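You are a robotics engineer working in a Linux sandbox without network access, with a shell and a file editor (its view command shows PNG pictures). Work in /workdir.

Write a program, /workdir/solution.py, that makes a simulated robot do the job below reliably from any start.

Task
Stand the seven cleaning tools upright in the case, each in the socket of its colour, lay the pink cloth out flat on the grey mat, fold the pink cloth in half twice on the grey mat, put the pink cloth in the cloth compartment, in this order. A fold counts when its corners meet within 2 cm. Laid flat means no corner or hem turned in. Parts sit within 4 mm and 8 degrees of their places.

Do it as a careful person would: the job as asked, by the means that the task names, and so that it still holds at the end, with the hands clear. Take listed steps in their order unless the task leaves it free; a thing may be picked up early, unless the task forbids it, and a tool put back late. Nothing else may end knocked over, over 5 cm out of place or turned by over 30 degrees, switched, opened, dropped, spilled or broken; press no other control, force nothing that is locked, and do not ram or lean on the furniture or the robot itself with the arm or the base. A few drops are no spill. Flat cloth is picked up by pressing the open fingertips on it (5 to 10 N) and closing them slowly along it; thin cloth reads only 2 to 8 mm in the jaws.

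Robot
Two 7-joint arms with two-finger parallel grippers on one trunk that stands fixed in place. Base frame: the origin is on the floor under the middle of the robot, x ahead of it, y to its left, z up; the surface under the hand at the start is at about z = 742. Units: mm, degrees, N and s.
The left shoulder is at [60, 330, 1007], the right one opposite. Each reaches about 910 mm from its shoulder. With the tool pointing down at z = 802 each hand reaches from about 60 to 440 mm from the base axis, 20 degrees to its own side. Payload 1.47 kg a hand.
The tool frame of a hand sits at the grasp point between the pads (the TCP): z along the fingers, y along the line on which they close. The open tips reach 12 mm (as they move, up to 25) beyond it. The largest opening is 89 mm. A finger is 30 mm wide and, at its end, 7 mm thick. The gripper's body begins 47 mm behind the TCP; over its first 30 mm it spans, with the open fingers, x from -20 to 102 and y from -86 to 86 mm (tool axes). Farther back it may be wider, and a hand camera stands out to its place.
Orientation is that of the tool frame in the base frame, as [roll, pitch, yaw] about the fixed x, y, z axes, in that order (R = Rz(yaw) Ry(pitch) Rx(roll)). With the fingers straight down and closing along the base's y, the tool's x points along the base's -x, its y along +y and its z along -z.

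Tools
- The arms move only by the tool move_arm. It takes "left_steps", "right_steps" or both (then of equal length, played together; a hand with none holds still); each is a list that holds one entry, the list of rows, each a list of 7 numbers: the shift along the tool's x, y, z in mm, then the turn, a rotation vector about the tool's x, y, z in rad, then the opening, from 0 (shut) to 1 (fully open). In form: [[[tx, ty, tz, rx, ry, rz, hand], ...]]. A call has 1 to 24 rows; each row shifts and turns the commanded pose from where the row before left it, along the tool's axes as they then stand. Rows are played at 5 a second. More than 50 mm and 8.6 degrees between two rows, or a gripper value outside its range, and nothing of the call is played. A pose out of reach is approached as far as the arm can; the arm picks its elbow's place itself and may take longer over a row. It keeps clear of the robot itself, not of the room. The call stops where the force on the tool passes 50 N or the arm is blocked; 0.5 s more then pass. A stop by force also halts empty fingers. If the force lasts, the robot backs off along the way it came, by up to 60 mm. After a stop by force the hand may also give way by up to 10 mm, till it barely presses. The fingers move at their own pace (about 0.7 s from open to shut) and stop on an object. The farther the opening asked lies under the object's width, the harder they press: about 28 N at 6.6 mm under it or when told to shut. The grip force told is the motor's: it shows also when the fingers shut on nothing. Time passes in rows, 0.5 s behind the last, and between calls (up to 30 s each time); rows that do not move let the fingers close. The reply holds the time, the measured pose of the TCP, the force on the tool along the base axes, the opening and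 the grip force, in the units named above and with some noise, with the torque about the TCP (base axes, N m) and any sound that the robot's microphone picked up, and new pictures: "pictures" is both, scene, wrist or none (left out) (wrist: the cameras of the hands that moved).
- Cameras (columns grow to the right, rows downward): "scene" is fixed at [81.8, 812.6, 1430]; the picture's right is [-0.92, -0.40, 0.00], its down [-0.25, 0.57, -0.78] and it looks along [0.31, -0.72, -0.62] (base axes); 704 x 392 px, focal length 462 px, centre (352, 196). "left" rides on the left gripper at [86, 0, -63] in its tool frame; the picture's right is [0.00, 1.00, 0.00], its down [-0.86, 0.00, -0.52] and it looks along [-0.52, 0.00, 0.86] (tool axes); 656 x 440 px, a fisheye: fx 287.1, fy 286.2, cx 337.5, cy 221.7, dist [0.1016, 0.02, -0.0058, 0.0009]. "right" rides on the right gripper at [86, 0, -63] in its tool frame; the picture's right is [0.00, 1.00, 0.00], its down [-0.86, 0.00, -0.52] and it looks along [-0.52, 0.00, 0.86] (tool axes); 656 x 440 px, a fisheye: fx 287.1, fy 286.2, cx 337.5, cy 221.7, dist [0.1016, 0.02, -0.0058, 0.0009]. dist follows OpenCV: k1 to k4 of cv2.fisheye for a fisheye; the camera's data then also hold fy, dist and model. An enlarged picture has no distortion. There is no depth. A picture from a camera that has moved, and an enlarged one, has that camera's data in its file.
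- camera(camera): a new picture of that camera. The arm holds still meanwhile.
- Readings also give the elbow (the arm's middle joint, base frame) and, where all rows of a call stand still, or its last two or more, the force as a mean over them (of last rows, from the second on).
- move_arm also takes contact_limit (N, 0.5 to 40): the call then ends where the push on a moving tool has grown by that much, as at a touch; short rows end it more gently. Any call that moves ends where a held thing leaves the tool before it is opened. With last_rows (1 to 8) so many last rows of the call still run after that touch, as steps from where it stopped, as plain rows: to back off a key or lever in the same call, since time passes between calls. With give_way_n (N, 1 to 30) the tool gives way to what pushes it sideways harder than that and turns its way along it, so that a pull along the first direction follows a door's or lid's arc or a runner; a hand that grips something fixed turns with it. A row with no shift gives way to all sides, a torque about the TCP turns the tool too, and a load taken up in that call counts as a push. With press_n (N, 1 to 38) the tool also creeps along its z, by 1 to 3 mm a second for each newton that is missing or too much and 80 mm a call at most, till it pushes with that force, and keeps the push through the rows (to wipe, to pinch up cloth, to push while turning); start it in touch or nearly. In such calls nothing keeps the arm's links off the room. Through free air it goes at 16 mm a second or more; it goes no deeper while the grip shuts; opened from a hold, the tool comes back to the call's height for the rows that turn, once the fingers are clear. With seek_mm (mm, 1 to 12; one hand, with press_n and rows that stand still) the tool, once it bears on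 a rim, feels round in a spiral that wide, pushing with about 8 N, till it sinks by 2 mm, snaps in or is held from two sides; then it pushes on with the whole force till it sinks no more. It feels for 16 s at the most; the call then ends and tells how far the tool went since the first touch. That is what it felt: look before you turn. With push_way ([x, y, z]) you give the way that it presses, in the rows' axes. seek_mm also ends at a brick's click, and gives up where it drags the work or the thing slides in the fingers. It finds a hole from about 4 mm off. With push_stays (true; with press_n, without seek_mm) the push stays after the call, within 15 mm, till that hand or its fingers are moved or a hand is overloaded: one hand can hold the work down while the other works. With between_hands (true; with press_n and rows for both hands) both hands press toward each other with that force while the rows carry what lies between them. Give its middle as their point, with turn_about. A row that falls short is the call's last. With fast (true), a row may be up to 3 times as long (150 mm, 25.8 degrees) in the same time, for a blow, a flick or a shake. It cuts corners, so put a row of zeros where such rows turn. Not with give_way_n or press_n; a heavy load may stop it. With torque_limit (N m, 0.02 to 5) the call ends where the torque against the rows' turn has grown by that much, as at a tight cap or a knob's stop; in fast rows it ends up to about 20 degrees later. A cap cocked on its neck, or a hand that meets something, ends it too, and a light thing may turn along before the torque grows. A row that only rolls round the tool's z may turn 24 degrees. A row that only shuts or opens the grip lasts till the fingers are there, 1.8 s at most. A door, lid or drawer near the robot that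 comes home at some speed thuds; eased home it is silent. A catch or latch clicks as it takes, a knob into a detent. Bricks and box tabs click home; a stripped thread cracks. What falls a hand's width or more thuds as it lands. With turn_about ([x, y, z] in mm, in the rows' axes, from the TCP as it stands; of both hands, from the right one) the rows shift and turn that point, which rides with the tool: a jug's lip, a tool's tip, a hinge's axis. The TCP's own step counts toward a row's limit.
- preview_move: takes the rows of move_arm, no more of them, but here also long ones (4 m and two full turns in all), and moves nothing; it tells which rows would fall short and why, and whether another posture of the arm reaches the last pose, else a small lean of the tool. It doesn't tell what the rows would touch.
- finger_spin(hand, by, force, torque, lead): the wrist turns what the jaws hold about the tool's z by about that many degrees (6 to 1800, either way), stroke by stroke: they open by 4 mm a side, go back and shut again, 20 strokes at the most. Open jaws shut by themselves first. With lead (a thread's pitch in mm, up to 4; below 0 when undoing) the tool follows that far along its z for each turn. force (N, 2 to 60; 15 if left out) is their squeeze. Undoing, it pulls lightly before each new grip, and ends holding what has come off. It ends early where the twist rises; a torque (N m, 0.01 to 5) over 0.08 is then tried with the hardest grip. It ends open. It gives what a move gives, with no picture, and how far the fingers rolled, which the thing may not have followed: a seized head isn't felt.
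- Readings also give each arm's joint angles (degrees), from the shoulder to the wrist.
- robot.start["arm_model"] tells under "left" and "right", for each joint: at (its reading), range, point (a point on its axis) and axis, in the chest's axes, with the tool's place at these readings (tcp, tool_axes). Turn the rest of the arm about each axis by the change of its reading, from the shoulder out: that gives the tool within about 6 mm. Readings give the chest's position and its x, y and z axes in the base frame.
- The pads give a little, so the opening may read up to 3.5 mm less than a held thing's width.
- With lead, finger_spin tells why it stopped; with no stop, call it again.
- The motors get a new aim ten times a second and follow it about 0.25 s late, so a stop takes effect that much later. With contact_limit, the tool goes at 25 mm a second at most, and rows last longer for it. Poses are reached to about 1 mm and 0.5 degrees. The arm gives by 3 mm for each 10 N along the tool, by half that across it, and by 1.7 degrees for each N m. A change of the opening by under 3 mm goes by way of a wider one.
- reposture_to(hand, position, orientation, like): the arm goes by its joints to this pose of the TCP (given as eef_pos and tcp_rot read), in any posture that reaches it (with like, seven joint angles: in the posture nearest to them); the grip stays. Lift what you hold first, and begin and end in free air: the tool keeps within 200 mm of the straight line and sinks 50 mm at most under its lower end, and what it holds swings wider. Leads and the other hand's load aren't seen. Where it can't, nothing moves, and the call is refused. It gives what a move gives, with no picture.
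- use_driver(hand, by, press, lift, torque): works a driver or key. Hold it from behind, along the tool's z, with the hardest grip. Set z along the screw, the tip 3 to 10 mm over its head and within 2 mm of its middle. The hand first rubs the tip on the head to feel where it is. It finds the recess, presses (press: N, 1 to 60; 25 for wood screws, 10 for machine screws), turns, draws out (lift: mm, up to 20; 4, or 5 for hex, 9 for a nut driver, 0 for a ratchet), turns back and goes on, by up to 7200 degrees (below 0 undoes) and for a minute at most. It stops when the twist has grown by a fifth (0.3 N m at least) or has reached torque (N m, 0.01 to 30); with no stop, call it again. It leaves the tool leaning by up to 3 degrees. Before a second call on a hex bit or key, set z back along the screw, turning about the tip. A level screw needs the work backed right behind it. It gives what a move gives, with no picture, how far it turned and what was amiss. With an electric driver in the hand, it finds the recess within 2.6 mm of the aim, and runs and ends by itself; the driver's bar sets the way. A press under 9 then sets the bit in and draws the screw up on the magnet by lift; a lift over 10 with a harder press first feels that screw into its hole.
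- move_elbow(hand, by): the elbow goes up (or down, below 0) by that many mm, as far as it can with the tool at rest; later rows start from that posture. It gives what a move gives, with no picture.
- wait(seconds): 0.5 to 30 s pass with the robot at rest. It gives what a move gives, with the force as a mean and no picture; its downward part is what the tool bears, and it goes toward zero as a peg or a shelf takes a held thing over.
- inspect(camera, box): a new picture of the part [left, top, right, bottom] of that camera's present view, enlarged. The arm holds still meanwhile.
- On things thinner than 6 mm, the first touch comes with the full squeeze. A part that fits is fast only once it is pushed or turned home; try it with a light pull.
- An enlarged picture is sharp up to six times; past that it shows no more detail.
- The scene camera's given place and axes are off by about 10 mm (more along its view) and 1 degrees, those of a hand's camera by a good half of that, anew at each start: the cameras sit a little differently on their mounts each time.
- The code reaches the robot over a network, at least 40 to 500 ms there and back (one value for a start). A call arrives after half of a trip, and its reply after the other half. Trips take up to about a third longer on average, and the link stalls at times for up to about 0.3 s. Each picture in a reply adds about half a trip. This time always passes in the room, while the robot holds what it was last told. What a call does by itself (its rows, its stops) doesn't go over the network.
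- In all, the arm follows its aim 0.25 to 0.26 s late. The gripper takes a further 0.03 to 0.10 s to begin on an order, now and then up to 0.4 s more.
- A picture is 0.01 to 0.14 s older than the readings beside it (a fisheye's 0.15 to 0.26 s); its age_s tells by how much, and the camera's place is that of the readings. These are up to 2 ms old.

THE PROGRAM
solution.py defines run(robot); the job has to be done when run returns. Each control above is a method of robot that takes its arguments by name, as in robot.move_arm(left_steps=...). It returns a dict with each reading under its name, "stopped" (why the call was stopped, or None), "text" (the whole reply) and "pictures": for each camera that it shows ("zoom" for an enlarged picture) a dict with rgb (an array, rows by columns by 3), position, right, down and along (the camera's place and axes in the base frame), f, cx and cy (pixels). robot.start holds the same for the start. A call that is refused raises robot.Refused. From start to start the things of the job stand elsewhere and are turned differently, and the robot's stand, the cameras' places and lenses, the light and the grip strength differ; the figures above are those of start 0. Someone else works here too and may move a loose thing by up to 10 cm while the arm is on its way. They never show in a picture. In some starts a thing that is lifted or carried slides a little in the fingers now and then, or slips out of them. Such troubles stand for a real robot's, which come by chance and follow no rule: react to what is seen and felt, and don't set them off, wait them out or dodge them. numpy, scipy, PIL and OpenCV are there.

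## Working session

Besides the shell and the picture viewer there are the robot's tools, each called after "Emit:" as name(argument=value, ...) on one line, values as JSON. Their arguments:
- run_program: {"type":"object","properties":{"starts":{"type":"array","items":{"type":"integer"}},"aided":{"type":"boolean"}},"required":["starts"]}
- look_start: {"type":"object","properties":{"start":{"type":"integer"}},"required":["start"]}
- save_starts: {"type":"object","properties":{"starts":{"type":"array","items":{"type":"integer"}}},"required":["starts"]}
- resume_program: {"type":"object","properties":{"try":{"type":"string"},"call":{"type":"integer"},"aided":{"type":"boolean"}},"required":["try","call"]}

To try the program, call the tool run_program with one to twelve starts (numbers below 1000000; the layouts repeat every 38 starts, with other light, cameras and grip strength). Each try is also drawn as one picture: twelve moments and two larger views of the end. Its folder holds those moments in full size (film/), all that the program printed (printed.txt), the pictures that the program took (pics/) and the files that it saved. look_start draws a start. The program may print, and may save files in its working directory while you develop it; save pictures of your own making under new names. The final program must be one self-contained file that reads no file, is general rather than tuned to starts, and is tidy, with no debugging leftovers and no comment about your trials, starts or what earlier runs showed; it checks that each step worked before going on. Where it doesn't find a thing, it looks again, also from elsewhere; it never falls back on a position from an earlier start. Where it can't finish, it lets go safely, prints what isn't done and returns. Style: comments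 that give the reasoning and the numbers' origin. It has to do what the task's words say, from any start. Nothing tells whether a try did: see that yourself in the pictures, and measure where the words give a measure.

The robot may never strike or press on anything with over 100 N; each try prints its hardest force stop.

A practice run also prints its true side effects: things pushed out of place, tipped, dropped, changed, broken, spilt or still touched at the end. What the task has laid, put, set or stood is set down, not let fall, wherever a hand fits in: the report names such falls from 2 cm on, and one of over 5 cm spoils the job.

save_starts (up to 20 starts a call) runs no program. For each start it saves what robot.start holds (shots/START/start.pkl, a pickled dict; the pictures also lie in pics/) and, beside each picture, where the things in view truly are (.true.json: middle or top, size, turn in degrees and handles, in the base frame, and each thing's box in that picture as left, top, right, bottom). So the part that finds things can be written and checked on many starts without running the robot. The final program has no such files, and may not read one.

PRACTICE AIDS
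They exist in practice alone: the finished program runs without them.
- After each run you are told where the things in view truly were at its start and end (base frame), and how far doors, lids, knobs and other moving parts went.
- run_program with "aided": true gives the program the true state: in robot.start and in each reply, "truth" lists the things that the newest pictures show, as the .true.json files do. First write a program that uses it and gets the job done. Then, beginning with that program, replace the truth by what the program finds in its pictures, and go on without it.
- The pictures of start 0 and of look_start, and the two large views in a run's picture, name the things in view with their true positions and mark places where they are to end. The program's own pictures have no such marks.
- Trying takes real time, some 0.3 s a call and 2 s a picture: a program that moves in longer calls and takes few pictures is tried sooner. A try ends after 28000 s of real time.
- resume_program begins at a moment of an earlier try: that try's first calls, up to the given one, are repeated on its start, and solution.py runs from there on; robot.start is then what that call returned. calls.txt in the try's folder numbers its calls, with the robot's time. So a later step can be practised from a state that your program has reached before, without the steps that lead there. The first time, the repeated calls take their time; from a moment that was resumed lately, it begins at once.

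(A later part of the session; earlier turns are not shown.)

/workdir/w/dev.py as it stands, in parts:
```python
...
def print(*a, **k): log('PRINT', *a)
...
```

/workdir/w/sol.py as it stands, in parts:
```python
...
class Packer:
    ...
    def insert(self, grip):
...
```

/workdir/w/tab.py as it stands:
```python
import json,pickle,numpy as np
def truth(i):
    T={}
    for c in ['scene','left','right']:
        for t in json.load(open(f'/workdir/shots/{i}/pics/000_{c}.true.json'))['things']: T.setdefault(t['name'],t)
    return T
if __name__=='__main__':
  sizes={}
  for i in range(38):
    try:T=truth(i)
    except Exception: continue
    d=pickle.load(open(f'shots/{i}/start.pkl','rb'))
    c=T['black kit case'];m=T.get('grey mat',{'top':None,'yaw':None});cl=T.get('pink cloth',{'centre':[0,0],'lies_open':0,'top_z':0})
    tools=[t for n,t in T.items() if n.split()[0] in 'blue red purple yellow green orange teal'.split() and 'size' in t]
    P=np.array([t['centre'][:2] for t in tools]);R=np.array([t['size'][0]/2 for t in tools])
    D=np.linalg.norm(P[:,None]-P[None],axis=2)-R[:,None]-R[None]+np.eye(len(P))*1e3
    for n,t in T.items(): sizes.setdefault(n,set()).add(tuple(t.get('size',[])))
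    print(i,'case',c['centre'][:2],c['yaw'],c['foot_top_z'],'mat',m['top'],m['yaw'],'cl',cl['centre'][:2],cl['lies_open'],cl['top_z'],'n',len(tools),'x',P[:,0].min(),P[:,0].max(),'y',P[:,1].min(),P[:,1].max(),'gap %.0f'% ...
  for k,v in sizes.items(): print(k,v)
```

```bash
cd /workdir && cat w/dev.py w/exp3.py w/res.py w/build.sh w/cs.sh w/film.sh; cat w/lib6.py
```

```text
# ---- development hooks (not part of the final program)
import builtins, time as _time, traceback, pickle, json as _json
np.set_printoptions(precision=1, suppress=True, linewidth=250)
_log = open('log.txt', 'w'); TRUTH = {}; _N = [0]; _T0 = _time.time(); _SIM=[0]
def log(*a): builtins.print('[%d %.0fs]' % (_N[0], _SIM[0]), *[round(float(v),2) if isinstance(v,(float,np.floating)) else v for v in a], file=_log, flush=True)
def print(*a, **k): log('PRINT', *a)
class Spy:
    def __init__(s, robot):
        s._r = robot; s.Refused = robot.Refused; s.start = dict(robot.start); s._note(robot.start)
        if s.start.get('time_s') != 0.0:
            s.start = dict(s.wait(seconds=0.5)); s.start['pictures'] = {c: s.camera(camera=c)['pictures'][c] for c in ('left', 'right')}
    def _note(s, r):
        for t in r.get('truth') or []: TRUTH[t['name']] = t
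        _SIM[0] = r.get('time_s', _SIM[0])
    def __getattr__(s, name):
        def call(**kw):
            t = _time.time(); r = getattr(s._r, name)(**kw); _N[0] += 1; s._note(r)
            if name in ('move_arm', 'reposture_to', 'move_elbow'):
                hs = [h for h in ('left', 'right') if h + '_steps' in kw or kw.get('hand') == h]
                log('  .', name[-5:], len(kw.get(hs[0] + '_steps', [[]])[0]), {k: v for k, v in kw.items() if 'steps' not in k and name == 'move_arm'} or '', '%.0fr' % (_time.time() - t),
                    *['%s %s F%s g%.1f/%.0f J%s' % (h[0].upper(), np.array(r[h + '_eef_pos']), np.array(r[h + '_force']), r[h + '_finger_gap'], r[h + '_grasp_force'], np.round(r[h + '_joint angles']).astype(int)) for h in hs], r['text'].split('time_s')[0].strip()[:260].replace('\n', ' '), (r['stopped'] or '')[:110])
            return r
        return call
def ctruth():
    t = TRUTH.get('pink cloth'); return np.array(t['own_corners']) if t else np.zeros((0, 3))
_seen = Outline.seen.__func__
def _draw(o):
    view, middle, half, z, n, C = o._dev; pitch = half / 250
    im = view.resample(view.rgb, level_grid(middle, half, z, pitch)); im = np.ascontiguousarray((255 * np.clip(im / 255,0,1) ** .75).astype('u1').transpose(1, 0, 2)[::-1, ::-1, ::-1])
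    px = lambda p: tuple(np.rint(250 - (np.array(p)[:2] - middle[:2])[::-1] / pitch).astype(int).tolist())
    for p, h in zip(o.points[::8], o.heights[::8]):
        if h > 3: cv2.circle(im, px(p), 2, (255, 100, 0) if h < 11 else (0, 0, 255), -1)
    for i, c in enumerate(C):
        p = px(view.on_level(view.project(c), z)); cv2.circle(im, p, 7, (0, 255, 255), 1); cv2.putText(im, str(i) + ('^%d' % (c[2] - 742) if c[2] > 746 else ''), (p[0] - 20, p[1] - 9), 0, .7, (0, 255, 255), 2)
    for c in o.corners:
        if c.promise > .03: cv2.circle(im, px(c.at), 2, (0, 255, 0), -1); cv2.putText(im, '%d' % (100 * c.promise), px(c.at + 25 * pitch * c.sides.sum(0)), 0, .7, (0, 255, 0), 2)
    del o.__dict__['corners']
    for p in getattr(o, '_marks', []):
        for y in (-20, 20): cv2.line(im, px(p.to_base([-15, y, 24])), px(p.to_base([15, y, 24])), (255, 255, 255), 2)
    cv2.imwrite('%s%04d.png' % ('o' if half > 150 else 'c', n), im)
def _seen2(cls, view, middle, half, z=MAT_Z):
    o = _seen(cls, view, middle, half, z)
    if half > 400 or o is None: return o
    o._dev = view, middle, half, z, _N[0], ctruth(); _draw(o)
    pickle.dump(dict(pic={k: v for k, v in view.picture.items() if k != 'rgb'}, png=cv2.imencode('.png', view.picture['rgb'])[1], position=view.position, axes=view.axes, middle=middle, half=half, z=z, truth=ctruth(), open=TRUTH.get('pink cloth', {}).get('lies_open')), open('o%04d.pkl' % _N[0], 'wb'))
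    if half > 150: log('outline area', o.share, 'open', TRUTH.get('pink cloth', {}).get('lies_open'), 'top', TRUTH.get('pink cloth', {}).get('top_z'), 'truth', ctruth().astype(int).tolist())
    return o
Outline.seen = classmethod(_seen2)
_fit_mount = fit_mount
def fit_mount(s, c, d):
    r = _fit_mount(s, c, d); log('mount', np.round(r[0], 2).tolist(), r[1].middle, r[1].turn, 'err', np.round(r[2], 2).tolist(), [len(x[1]) for x in s]); return r
def _hook(obj, name, after):
    f = getattr(obj, name) if not isinstance(obj, dict) else obj[name]
    def g(*a, **k):
        r = f(*a, **k); after(r, *a, **k); return r
    if isinstance(obj, dict): obj[name] = g
    else: setattr(obj, name, g)
def terr(t): return None if t is None else str((t.at(t.kind.height / 2) - TRUTH[t.kind.name]["centre"]) if t.kind.name in TRUTH else t.foot) + ("" if t.upright else "LYING" + str(t.axis))
_hook(Site, 'spot_tool', lambda r, s, k, v, *a: a or log('  spot', k.name, len(v), terr(r)))
_hook(Site, 'follow_case', lambda r, s, v: log('  case', r, len(ring_middles(v, s.case)), s.case.middle, s.case.turn))
_hook(globals(), 'refit_tool', lambda r, v, t: log('  refit', t.kind.name, r and r.foot - t.foot, terr(r)))
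_hook(globals(), 'refit_held', lambda r, v, t, p: log('  held', t.kind.name, r and (r.foot - t.foot) @ p.axes))
_hook(Packer, 'choose_grip', lambda g, s, t: None)

def _pre(obj, name, before):
    f = getattr(obj, name)
    def g(*a, **k): before(*a, **k); return f(*a, **k)
    setattr(obj, name, g)
_pre(Packer, 'take', lambda s, g, p: log('grip', g.kind.name, g.hand.name[0], g.tilt))
def shot(v, tag='t'): cv2.imwrite('%s%04d.png' % (tag, _N[0]), np.asarray(v.picture['rgb'])[..., ::-1])
def tipshot(hand): hand.rig.settle(); shot(hand.look_closely(hand.pose.to_base(TIP + np.array([[0, -55, -30], [30, 75, 45]]))))
def sceneshot(site, pts):
    rig=site.rig
    if not hasattr(site,'sv'): site.sv=View(rig.robot.camera(camera='scene')['pictures']['scene'],np.zeros(6))
    p=np.clip(site.sv.project(pts),0,site.sv.size-1); shot(View(rig.robot.inspect(camera='scene',box=[int(v) for v in (*p.min(0),*p.max(0))])['pictures']['zoom'],np.zeros(6)),'s')
def _after_pinch(r, s, poses, *a, **k):
    for h in poses:
        tipshot(h); log('pinched', h.name[0], h.gap, 'corner', min((h.pose.to_local(c) - TIP for c in ctruth()), key=length, default=None))
def _mark(s, hold, o, *a):
    o._marks = list(hold.poses.values()); _draw(o)
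def cspread():
    C = ctruth(); return sorted(int(length(a - b)) for a, b in itertools.combinations(C, 2) if length(a - b) < 120), (C[:, 2] - 742).tolist()
_hook(Handler, 'pinch', _after_pinch)
_pre(Handler, 'hover', _mark)
_hook(Outline, 'measure_heights', lambda r, o, *a: _draw(o))
_hook(Handler, 'stretch', lambda r, s, h, *a: log('taut', *[length(np.subtract(*(p.to_base(TIP) for p in x.poses.values()))) for x in (h, r)]))
def _hang(s, hold, goal, path):
    T=np.array([h.tip for h in hold.poses]); sceneshot(s.site, np.r_[T+[90,90,40],T-[90,90,-40],at_height(T+[90,90,0],742),at_height(T-[90,90,0],742)])
_pre(Handler,'lay',_hang)
_pre(Folder,'unpinch',lambda s,hold,goal:[tipshot(h) for h in hold.poses])
def _limit(s,*a):
    if _SIM[0]>LIMIT: raise TimeoutError
_pre(Folder,'open_up',_limit); _pre(Folder,'lay_by_hem',_limit)
def run(robot):
    rig=Rig(Spy(robot)); site=Site(rig); L,R=rig.hands
    try:
        site.survey(); f=Folder(site)
        for i in range(3):
            try:
                o=f.spread(); log('FLAT',cspread())
                t=f.fold_once(o); o=f.look(heights=False); log('ONCE',cspread(),o.sides,o.missing)
                t=f.fold_again(o,t); o=f.look(heights=False); log('TWICE',cspread(),o.sides,o.missing); break
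            except Setback as e:
                log('SETBACK',e); f.let_go()
    except TimeoutError: log('TIME')
    except Exception:
        log(traceback.format_exc()); rig.robot.wait(seconds=1); rig.robot.camera(camera='scene')
LIMIT=330
def resumed(robot, mounts, mat, case):
    rig=Rig(Spy(robot)); site=Site(rig)
    for h,m in zip(rig.hands,mounts): h.mount=np.array(m)
    site.mat=Frame(np.array(mat,float),0); site.case=Frame(np.array(case[:2],float),case[2]); site.tools={k:site.socket(k) for k in KINDS}
    return site
#!/bin/bash
# build.sh            -> final solution.py ; build.sh dev [files] -> with logging hooks
cd /workdir; cat src/*.py > w/sol.py
if [ -z "$1" ]; then cp w/sol.py solution.py; else shift; cat w/sol.py w/dev.py "$@" > solution.py; fi
python3 w/names.py
#!/bin/bash
cd /workdir; W=${W:-220} w/sum.sh $1 "$2" | sed -E 's/nearest corner \(tool axes from tip\)//g; s/np.float64//g; s/array//g; s/([0-9]\.[0-9]{2})[0-9]+/\1/g; s/\.0([],])/\1/g; s/ +/ /g; s/ [0-9]+s\]/]/g; s/\[ /[/g; s/ \]/]/g; s/left/L/g; s/right/R/g; s/, /,/g'
#!/bin/bash
# film.sh cols width kinds runglob... -> w/a.png of saved o/c/t pictures in order
cd /workdir; c=$1; w=$2; k=$3; shift 3; python3 w/mont.py $c $w $(for r in "$@"; do for d in runs/$r; do ls $d/[$k]0*.png | awk -F/ '{print substr($NF,2) " " $0}' | sort | cut -d' ' -f2 | tail -${T:-999}; done; done)
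def grab(site, specs, gap, press=8, flat=0, stay=0.0, pic=True):
    """specs: hand -> (middle, closing bearing (inward), yaw)"""
    rig=site.rig; P={}
    for h,(p,u,yaw) in specs.items():
        P[h]=Pose.putting(TIP,at_height(p,MAT_Z+abs(np.sin(np.radians(flat)))*(gap/2+7)),yaw,flat*toward(u))
    def legs(rise=None,on=0,**k): return dict(it for h,p in P.items() for it in h.to(None if rise is None else p+at_height(on*toward(specs[h][1]),rise),**k).items())
    for h in P: site.travel(h,P[h]+50*UP,gap)
    rig.move(legs(15,stride=20)); rig.move(legs(3,stride=10)); rig.move(legs(rows=4),press_n=press)
    P={h:h.pose for h in P}
    rig.move(legs(0,stay*gap/2+0.01,gap=0,rows=8),legs(rows=2),press_n=press)
    P={h:h.pose for h in P}
    rig.move(legs(10,stride=5),legs(30,stride=15))
    for h in P:
        if pic: rig.settle(); shot(h.look_closely(h.pose.to_base(TIP + np.array([[0, -55, -30], [85, 75, 35]]))))
        log('P',h.name[0],'g',h.gap,'drift',h.tip[:2]-specs[h][0])
    return P
def both(rig,f): return dict(it for h in rig.hands for it in f(h).items())
def drape(site,q):
    rig=site.rig; L,R=rig.hands; u=bearing(q[1]+q[2]-q[0]-q[3]); side=toward(u+90)
    grab(site,{L:(q[2:].mean(0)-11*side,u,u+90),R:(q[:2].mean(0)+11*side,u,u-90)},40)
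    w=length(L.tip-R.tip); m=site.mat.to_local((L.tip+R.tip)/2)
    def at(x,z,turn=0,y=0,lean=0,out=0,**k): return both(rig,lambda h:h.to(h.tip_pose(at_height(site.mat.to_base(np.array([x,y])+h.side*(w/2+out)*toward(turn+90)),MAT_Z+z),turn+90*h.side,np.array([lean,0.])),**k))
    rig.move(at(m[0],140,u,m[1],stride=20),at(50,140,stride=20),at(50,140,rows=3)); sceneshot(site); log('hang',ctruth().tolist(),[h.reading('force') for h in rig.hands])
    rig.move(at(30,120,stride=15),at(-20,85,stride=15),at(-80,25,lean=25,stride=15),at(-95,10,lean=35,stride=10)); sceneshot(site); log('laid',ctruth().tolist())
    rig.move(at(-95,16,lean=35,gap=20,rows=3),at(-110,40,lean=35,stride=10),at(-110,130))
def flip(site,q,short=34):
    global C0
    rig=site.rig; R=rig.right; C0=ctruth(); l,r=q[2:].mean(0),q[:2].mean(0); u=bearing(l-r); specs={R:(r,u,u-90)}
    P=edge_pinch(site,specs,34,42,7,10); arc(site,specs,P,{R:l},short,20,0,30)
def stow2(site,start,way,size,bite=36,gap=50,flat=7,side=0):
        rig, hand = site.rig, site.rig.left; y0=wrap(way+90,hand.heading(start),180)
        middle = site.case.to_base(COMPARTMENT_AT); options = []; free=size-25
        for trail in site.case.turn + np.arange(0, 360, 90):
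            yaw = y0 + trail - way
            path = [hand.tip_pose(at_height(middle + along * toward(trail)+side*toward(trail+90), CASE_FLOOR + height), yaw)
                    for along, height in ((size / 2-5, free + 40), (size / 2-5, free+10), (size / 2 - 45, free - 25), (40 - size / 2, 30), (25 - size / 2, 12))]
            room = min(site.clearance(pose.to_base(hand_points(hand, 30))) for pose in path)
            options.append((min(room, 8) - length(path[-1].lean) / 20 - abs(wrap(yaw - hand.heading(middle))) / 60, trail, path))
        _, trail, path = max(options, key=lambda option: option[0])
        start=start+side*toward(way+90); grab(site,{hand:(start+(bite-gap/2)*toward(way),way,y0)},gap,10,flat,0.7); m=start+size/2*toward(way)
        rig.move(hand.to(hand.tip_pose(at_height(m, MAT_Z + size), y0), stride=20), hand.to(hand.tip_pose(at_height(m, 1020), y0), stride=25))
        sceneshot(site,hand.tip+np.array([[-110,0,-170],[110,0,50]])); log('hang',[(hand.pose.to_local(c)-TIP) for c in ctruth()])
        rig.move(hand.to(hand.tip_pose(at_height(path[0].to_base(TIP), 1020), path[0].yaw), stride=25), hand.to(path[0], stride=25), hand.to(rows=3))
        rig.move(*(hand.to(pose, stride=15) for pose in path[1:]))
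        rig.move(hand.to(gap=30, rows=3))
        rig.move(hand.to(hand.pose + 40 * UP, stride=10), hand.to(hand.pose + 130 * UP))
        m=at_height(middle,CASE_FLOOR); rig.move(hand.to(hand.view_pose(m,330),OPEN)); rig.settle(); Outline.seen(hand.look_closely(level_grid(m,110,750,110)),m,160); log('STOWED',ctruth().tolist(),TRUTH['pink cloth']['top_z'])
```

```bash
cd /workdir && cat src/40_tools.py; ls old; ls runs | tail -12
```

```text
# ------------------------------------------------------------------------------------------
# Packing the tools
# ------------------------------------------------------------------------------------------
SOCKET_DEPTH = CASE_TOP - CASE_FLOOR
SIDE_ROOM = 5.0     # between each open finger and the tool; neighbours stand from 18 mm away
GOOD_CLEARANCE = 4.0


@dataclass(frozen=True)
class Grip:
    """A way to hold a tool: the fingertips at a height on it, and the hand tilted from its axis
    toward the camera's side, about the line on which the fingers close."""
    hand: Hand
    kind: Kind
    tilt: float
    height: float

    @classmethod
    def for_packing(cls, hand, kind, tilt):
        """With 22 mm of the pads on the tool, as long as that leaves 5 mm over the case."""
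        return cls(hand, kind, tilt, max(kind.shoulder - 22, SOCKET_DEPTH + 5 + corner_drop(tilt)))

    @property
    def gap(self):
        return 2 * (self.kind.radius + SIDE_ROOM)

    def pose(self, tool, yaw):
        """The hand's pose on the upright tool."""
        return Pose.putting(TIP, tool.at(self.height), yaw, self.tilt * toward(yaw))


class Packer:
    """Takes the tools to their sockets."""

    def __init__(self, site):
        self.site, self.rig = site, site.rig
        self.loads = {}     # for a hand that holds a tool: the tool and the hand's pose as taken

    # -------------------------------------------------------------------------- planning
    def room(self, hand, pose, points, kind):
        """The hand's clearance at a pose on a tool, if it can get there and lift from there.
        The fingers are meant to come close to case and table, so 2 mm are enough for those."""
        if not (hand.reaches(pose) and hand.reaches(pose + 120 * UP)):
            return -np.inf
        points = pose.to_base(points)
        fixed = self.site.fixed_clearance(points)
        return min(self.site.tool_clearance(points, kind), fixed if fixed < 2 else np.inf)

    def best_yaw(self, grip, tool):
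        """The clearance and yaw of the roomiest way round that an upright tool can be held."""
        points, options = hand_points(grip.hand, grip.gap), []
        for twist in range(-112, 113, 7):
            yaw = grip.hand.heading(tool.foot) + twist
            room = self.room(grip.hand, grip.pose(tool, yaw), points, tool.kind)
            options.append((min(room, 14) - abs(twist) / 60, room, yaw))
        return max(options)[1:]

    def choose_grip(self, tool):
        """The straightest grip with room and reach both at the tool and at its socket (or else
        the roomiest), and its clearance."""
        options = []
        for tilt, hand in itertools.product((0, 10, 20, -10, 30, -20, 38, 46), self.rig.hands):
            grip = Grip.for_packing(hand, tool.kind, tilt)
            options.append((grip, min(self.best_yaw(grip, at)[0] for at in (tool, self.site.socket(tool.kind)))))
            if options[-1][1] >= GOOD_CLEARANCE:
                break
        return max(options, key=lambda option: option[1])

    def choose_order(self, kinds):
        """The usual order; but a hand that has to lean out over the near sockets to reach the
        far ones must fill those first."""
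        site, known = self.site, self.site.tools

        def tightest(order):
            site.tools, rooms = dict(known), [GOOD_CLEARANCE]
            for kind in order:
                rooms += [self.choose_grip(known[kind])[1]] if known[kind].upright else []
                site.tools[kind] = site.socket(kind)
            site.tools = known
            return min(rooms)

        def lateness(kind, weight):
            return KINDS.index(kind) - weight * length(site.socket(kind).foot - self.rig.left.shoulder)

        if tightest(kinds) >= GOOD_CLEARANCE:
            return kinds
        return max((sorted(kinds, key=lambda kind: lateness(kind, weight)) for weight in (0, 0.03, 0.1, 1)), key=tightest)

    def free_places(self, kind):
        """Places on the bare table with 40 mm of room round them, the roomiest first."""
        site = self.site
        places = level_grid(site.mat.to_base(TABLE_FROM_MAT.mean(axis=0)), 400, TABLE_Z, 40).reshape(-1, 3)
        places = places[site.on_table(places, 60) & (site.ground(places) == TABLE_Z)]
        rooms = np.array([min(site.tool_clearance(place[None], kind), site.case_distance(place[None])[0],
                              site.mat.to_local(place)[1] - MAT_SIZE[1] / 2) for place in places])
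        return [places[index] for index in np.argsort(-rooms) if rooms[index] > 40 + kind.radius]

    def grips_on_lying(self, tool, leans):
        """Each (grip, pose) with room on a lying tool. The fingers lean toward its foot by one
        of the given angles, with the camera toward its top (side 1) or toward its foot (-1)."""
        kind = tool.kind
        for (side, lean), share, hand in itertools.product(leans, (0.7, 0.5), self.rig.hands):
            grip = Grip(hand, kind, side * (90 - lean), share * kind.shoulder)
            fingers = -np.sin(np.radians(lean)) * tool.axis - np.cos(np.radians(lean)) * UP
            past_axis = (kind.radius - 3 - corner_drop(lean)) / -fingers[2]
            pose = Pose.putting(TIP, tool.at(grip.height) + past_axis * fingers,
                                bearing(side * tool.axis), -lean * tool.axis[:2])
            if self.room(hand, pose, hand_points(hand, grip.gap), kind) > 2:
                yield grip, pose

    # -------------------------------------------------------------------------- moving
    def descend(self, hand, pose, heights):
        """Comes down on a pose in stages, each of which takes out what the last one missed.
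        Going on downward keeps the play in the joints to one side."""
        for height in heights:
            self.rig.move(hand.to(pose + height * UP, stride=12))

    def held(self, hand):
        tool, pose = self.loads[hand]
        return tool.carried(pose, hand.pose)

    def take(self, grip, pose):
        """Takes a tool at about that pose. Someone may have moved it, or put another beside it,
        so the hand looks again from just above and feels its way down."""
        site, rig, hand, kind = self.site, self.rig, grip.hand, grip.kind
        rig.rest(rig.other(hand))
        expected = site.tools[kind]
        over = expected.hull()[:, 2].max() + 20 + corner_drop(length(pose.lean)) - pose.to_base(TIP)[2]
        site.travel(hand, pose + over * UP, grip.gap)
        rig.settle()
        site.check_neighbours(hand.look(), expected)
        tool = refit_tool(hand.look_closely(expected.hull(30)), expected)
        if tool is None:
            raise Setback(f"the {kind.name} is no longer where it was")
        pose = pose.moved_with(expected.frame, tool.frame)
        self.descend(hand, pose, (over - 8, over - 14))
        if rig.move(hand.to(pose, stride=4), contact_limit=4) and hand.pose.tcp[2] > pose.tcp[2] + 4:
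            raise Setback(f"the fingers met something on their way to the {kind.name}")
        rig.move(hand.to(gap=2 * kind.radius - 8, rows=2), hand.to(rows=2))
        if abs(hand.gap - 2 * kind.radius) > 4:
            raise Setback(f"the {kind.name} is not between the fingers")
        self.loads[hand] = tool.carried(pose, hand.pose), hand.pose
        del site.tools[kind]

    def release(self, hand):
        tool, gap = self.held(hand), hand.gap + 2 * SIDE_ROOM
        del self.loads[hand]
        self.rig.move(hand.to(gap=gap), hand.to(rows=2))
        self.rig.move(hand.to(hand.pose + (tool.hull()[:, 2].max() + 30 - hand.tip[2]) * UP, stride=12))

    def set_down(self, hand, pose):
        """Lowers a held tool until it bears on what is under it, and lets go."""
        self.site.travel(hand, pose + 25 * UP, load=self.held(hand).hull())
        self.rig.move(hand.to(pose + -10 * UP, stride=2), contact_limit=3)
        self.release(hand)

    def insert(self, grip):
        site, rig, hand, kind = self.site, self.rig, grip.hand, grip.kind
        yaw = self.best_yaw(grip, site.socket(kind))[1]
        site.travel(hand, grip.pose(site.socket(kind), yaw) + (SOCKET_DEPTH + 30) * UP, load=self.held(hand).hull())
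        # Seen from the same place, rings and tool share the camera's errors, which so cancel.
        rig.settle()
        if not site.follow_case(hand.look_closely(socket_field(site.case))):
            raise Setback("the case is no longer where it was")
        tool = refit_held(hand.look_closely(self.held(hand).hull(20)), self.held(hand), hand.pose)
        if tool is None:
            raise Setback(f"the {kind.name} has shifted too far in the fingers")
        axis = tool.axis @ hand.pose.axes
        tilt = np.degrees(np.arctan2(axis[0], -axis[2]))
        home = Pose.putting(hand.pose.to_local(tool.foot), site.socket(kind).foot, yaw, tilt * toward(yaw))
        self.descend(hand, home + SOCKET_DEPTH * UP, (20, 12, 6))
        rig.move(hand.to(home + -8 * UP, stride=2), contact_limit=4)
        if hand.pose.tcp[2] - home.tcp[2] > 6:      # it bears on the rim or binds
            rig.move(hand.to(rows=3), press_n=8, seek_mm=4, push_way=(-UP @ hand.pose.axes).tolist())
        log('inserted', kind.name, hand.pose.tcp - home.tcp)
        if hand.pose.tcp[2] - home.tcp[2] > SOCKET_DEPTH / 2:
            raise Setback(f"the {kind.name} did not go into its socket")
        self.release(hand)
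        site.tools[kind] = site.socket(kind)

    def stand_up(self, tool):
        """Stands a fallen tool on a free place. The hand can't go level so near the table, so
        it takes the tool at a slant and makes the quarter turn through the vertical. Where
        there is no room for that, the tool is first laid where there is."""
        kind, slants = tool.kind, ((1, 28), (-1, 45))
        places = self.free_places(kind)
        for (grip, pose), place in itertools.product(self.grips_on_lying(tool, slants), places):
            room, yaw = self.best_yaw(grip, Tool(kind, place, UP))
            if room > 3 * GOOD_CLEARANCE:
                self.take(grip, pose)
                foot = grip.hand.pose.to_local(self.held(grip.hand).foot)
                return self.set_down(grip.hand, Pose.putting(foot, place, yaw, grip.tilt * toward(yaw)))
        steep = list(itertools.product((1, -1), (0, 20, -20)))
        for (grip, pose), place, turn in itertools.product(self.grips_on_lying(tool, steep), places, range(0, 360, 45)):
            axis = at_height(toward(turn), 0)
            laid = Tool(kind, place + kind.radius * UP - kind.height / 2 * axis, axis)
            goal = pose.moved_with(tool.frame, laid.frame) + (laid.foot[2] - tool.foot[2]) * UP
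            if (self.room(grip.hand, goal, hand_points(grip.hand, grip.gap), kind) > GOOD_CLEARANCE
                    and any(self.grips_on_lying(laid, slants))):
                self.take(grip, pose)
                return self.set_down(grip.hand, goal)
        raise Setback(f"there is no way to stand the {kind.name} up")

    def let_go(self):
        """Puts back what a hand still holds, and takes the hands clear."""
        for hand in self.rig.hands:
            if hand in self.loads and hand.gap > hand.asked_gap + 3:
                self.set_down(hand, self.loads[hand][1])
            self.loads.pop(hand, None)
            if hand.tip[2] < TABLE_Z + 120:
                self.rig.move(hand.to(gap=max(hand.gap + 6, hand.asked_gap)), hand.to(hand.pose + 60 * UP, stride=12))
            self.rig.rest(hand)

    def step(self):
        """Looks the table over and packs what is loose. Tells whether all was packed already."""
        site = self.site
        site.find_tools()
        loose = [kind for kind in KINDS if kind in site.tools and not site.packed(kind)]
        if not loose and len(site.tools) < len(KINDS):
            raise Setback("not found: " + ", ".join(kind.name for kind in KINDS if kind not in site.tools))
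        for kind in self.choose_order(loose):
            tool = site.tools[kind]
            if not tool.upright:
                self.stand_up(tool)
                break
            grip, room = self.choose_grip(tool)
            if room <= 0:
                raise Setback(f"there is no room to pack the {kind.name}")
            self.take(grip, grip.pose(tool, self.best_yaw(grip, tool)[1]))
            self.insert(grip)
        return not loose


50_clothsee.py
60_cloth.py
030_start9
031_start1
031_start22
031_start34
031_start4
031_start7
031_start9
032_start22
032_start34
032_start4
032_start7
032_start9
```

```bash
cd /workdir && python3 w/mont.py 3 500 $(for d in runs/031_*; do ls $d/o0*.png | head -1; done) && cat w/t8.py w/t9.py w/sum.sh; python3 - <<'E'
import sys; sys.path.insert(0,'w')
from tab import truth
for i in (0,13,18): 
    t=truth(i); print([ (k,v.get('centre') or v.get('top')) for k,v in (t.items() if isinstance(t,dict) else [(x['name'],x) for x in t]) if 'mat' in k])
E
```

```text
# dry run of the cloth motions with a kinematic fake robot
from t4 import *
class Dry:
    def __init__(s,start): s.start=start; s.r=dict(start); s.n=0
    def move_arm(s,**k):
        for h,side in (('left',1),('right',-1)):
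            for row in k.get(h+'_steps',[[]])[0][:4 if k.get('contact_limit')==2 else 99]:
                assert length(np.array(row[:3]))<50.01 and np.degrees(length(np.array(row[3:6])))<8.61,row
                R=Rotation.from_euler('xyz',s.r[h+'_tcp_rot'],degrees=True)
                s.r[h+'_eef_pos']=s.r[h+'_eef_pos']+R.apply(row[:3]); s.r[h+'_tcp_rot']=(R*Rotation.from_rotvec(row[3:6])).as_euler('xyz',degrees=True); s.r[h+'_finger_gap']=max(2.4,89*row[6]); s.r[h+'_joint angles']=EASY_POSTURE
        s.n+=len(next(iter(k.values()))[0])*.2+.5
        s.r['stopped']='as much as was asked' if k.get('contact_limit')==2 else None; return s.r
    def __getattr__(s,n): return lambda **k: s.r
def dry(s):
    site=fake(s); site.tools={k:site.socket(k) for k in KINDS}; site.rig.robot=Dry(site.rig.robot.start)
    for h in site.rig.hands: site.rig.rest(h)
    return site
def poly(P): return Outline(np.concatenate([np.linspace(a,b,int(length(b-a)*2),endpoint=False) for a,b in zip(P,np.roll(P,-1,0))]))
if __name__=='__main__':
  for s in (0,1,11,16):
    site=dry(s); f=Folder(site); M=site.mat.to_base
    outs=iter([poly(M([(-60,-60),(60,-60),(60,60),(-60,60)])),poly(M([(-165,140),(40,-125),(140,-115),(130,-20)])),poly(M([(-140,140),(-140,-140),(140,-140),(140,140)]))])
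    f.look=lambda *a: next(outs); import sol; sol.log=print; t=time.time()
    f.spread(); print(s,site.rig.robot.n,time.time()-t)
from t8 import *
import sol
def go(s):
    site=dry(s); f=Folder(site); M=site.mat.to_base; out=[]; rig=site.rig
    sol.log=lambda *a: out.append(' '.join('%.1f'%v if isinstance(v,float) else str(np.round(v).astype(int)) if isinstance(v,list) else str(v) for v in (a if a[0][:4]=='fold' else (a[0],a[-1]) if a[0]=='hem' else ())))
    sol.Outline.still_in=lambda *a: True; sol.Hand.look=sol.Hand.look_closely=lambda *a: None
    G=[]; lay=f.lay
    def lay2(h,g,p): G.append(g); out.append('@%s/%d'%(np.round(g.middle-site.mat.middle).astype(int),wrap(g.turn))); lay(h,g,p)
    f.lay=lay2
    sol.Outline.seen=lambda *a: poly(G[-1].to_base([(0,0),(270,-75),(340,0),(265,65)]))
    t=time.time()
    try:
        f.open_up(poly(M([(-80,-60),(60,-70),(100,20),(70,100),(-10,70)]))); rig.rest(rig.left)
        y=1 if G[0].turn%360<180 else -1
        tri=np.array([(0,159),(0,-159),(32,-191),(223,0),(32,191)])
        if not f.lay_by_hem(poly(G[-1].to_base(tri))): out.append('NOHEM')
        rig.rest(rig.left); sq=poly(G[-1].to_base(rectangle(0,270,135)))
        tr=f.fold_once(sq); rig.rest(rig.left)
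        f.fold_again(poly(G[-1].to_base(rectangle(-12,123,135))),tr)
    except Setback as e: out.append('SETBACK %s'%e)
    print(s,site.mat.middle,*out,'sim %d cpu %d'%(rig.robot.n,time.time()-t))
for s in map(int,sys.argv[1:]): go(s)
#!/bin/bash
cd /workdir; date; for d in runs/$1*; do echo == $d; grep -v -E "\]   \.|^  |outline|^$|Traceback|mount|\] mat ${2:+|$2}" $d/log.txt | cut -c1-${W:-170} | tr '\n' ';'; echo; done
[('grey mat', [410.0, -155.0, 742.0])]
[('grey mat', [410.0, -155.0, 742.0])]
[('grey mat', [410.0, -155.0, 742.0])]
```

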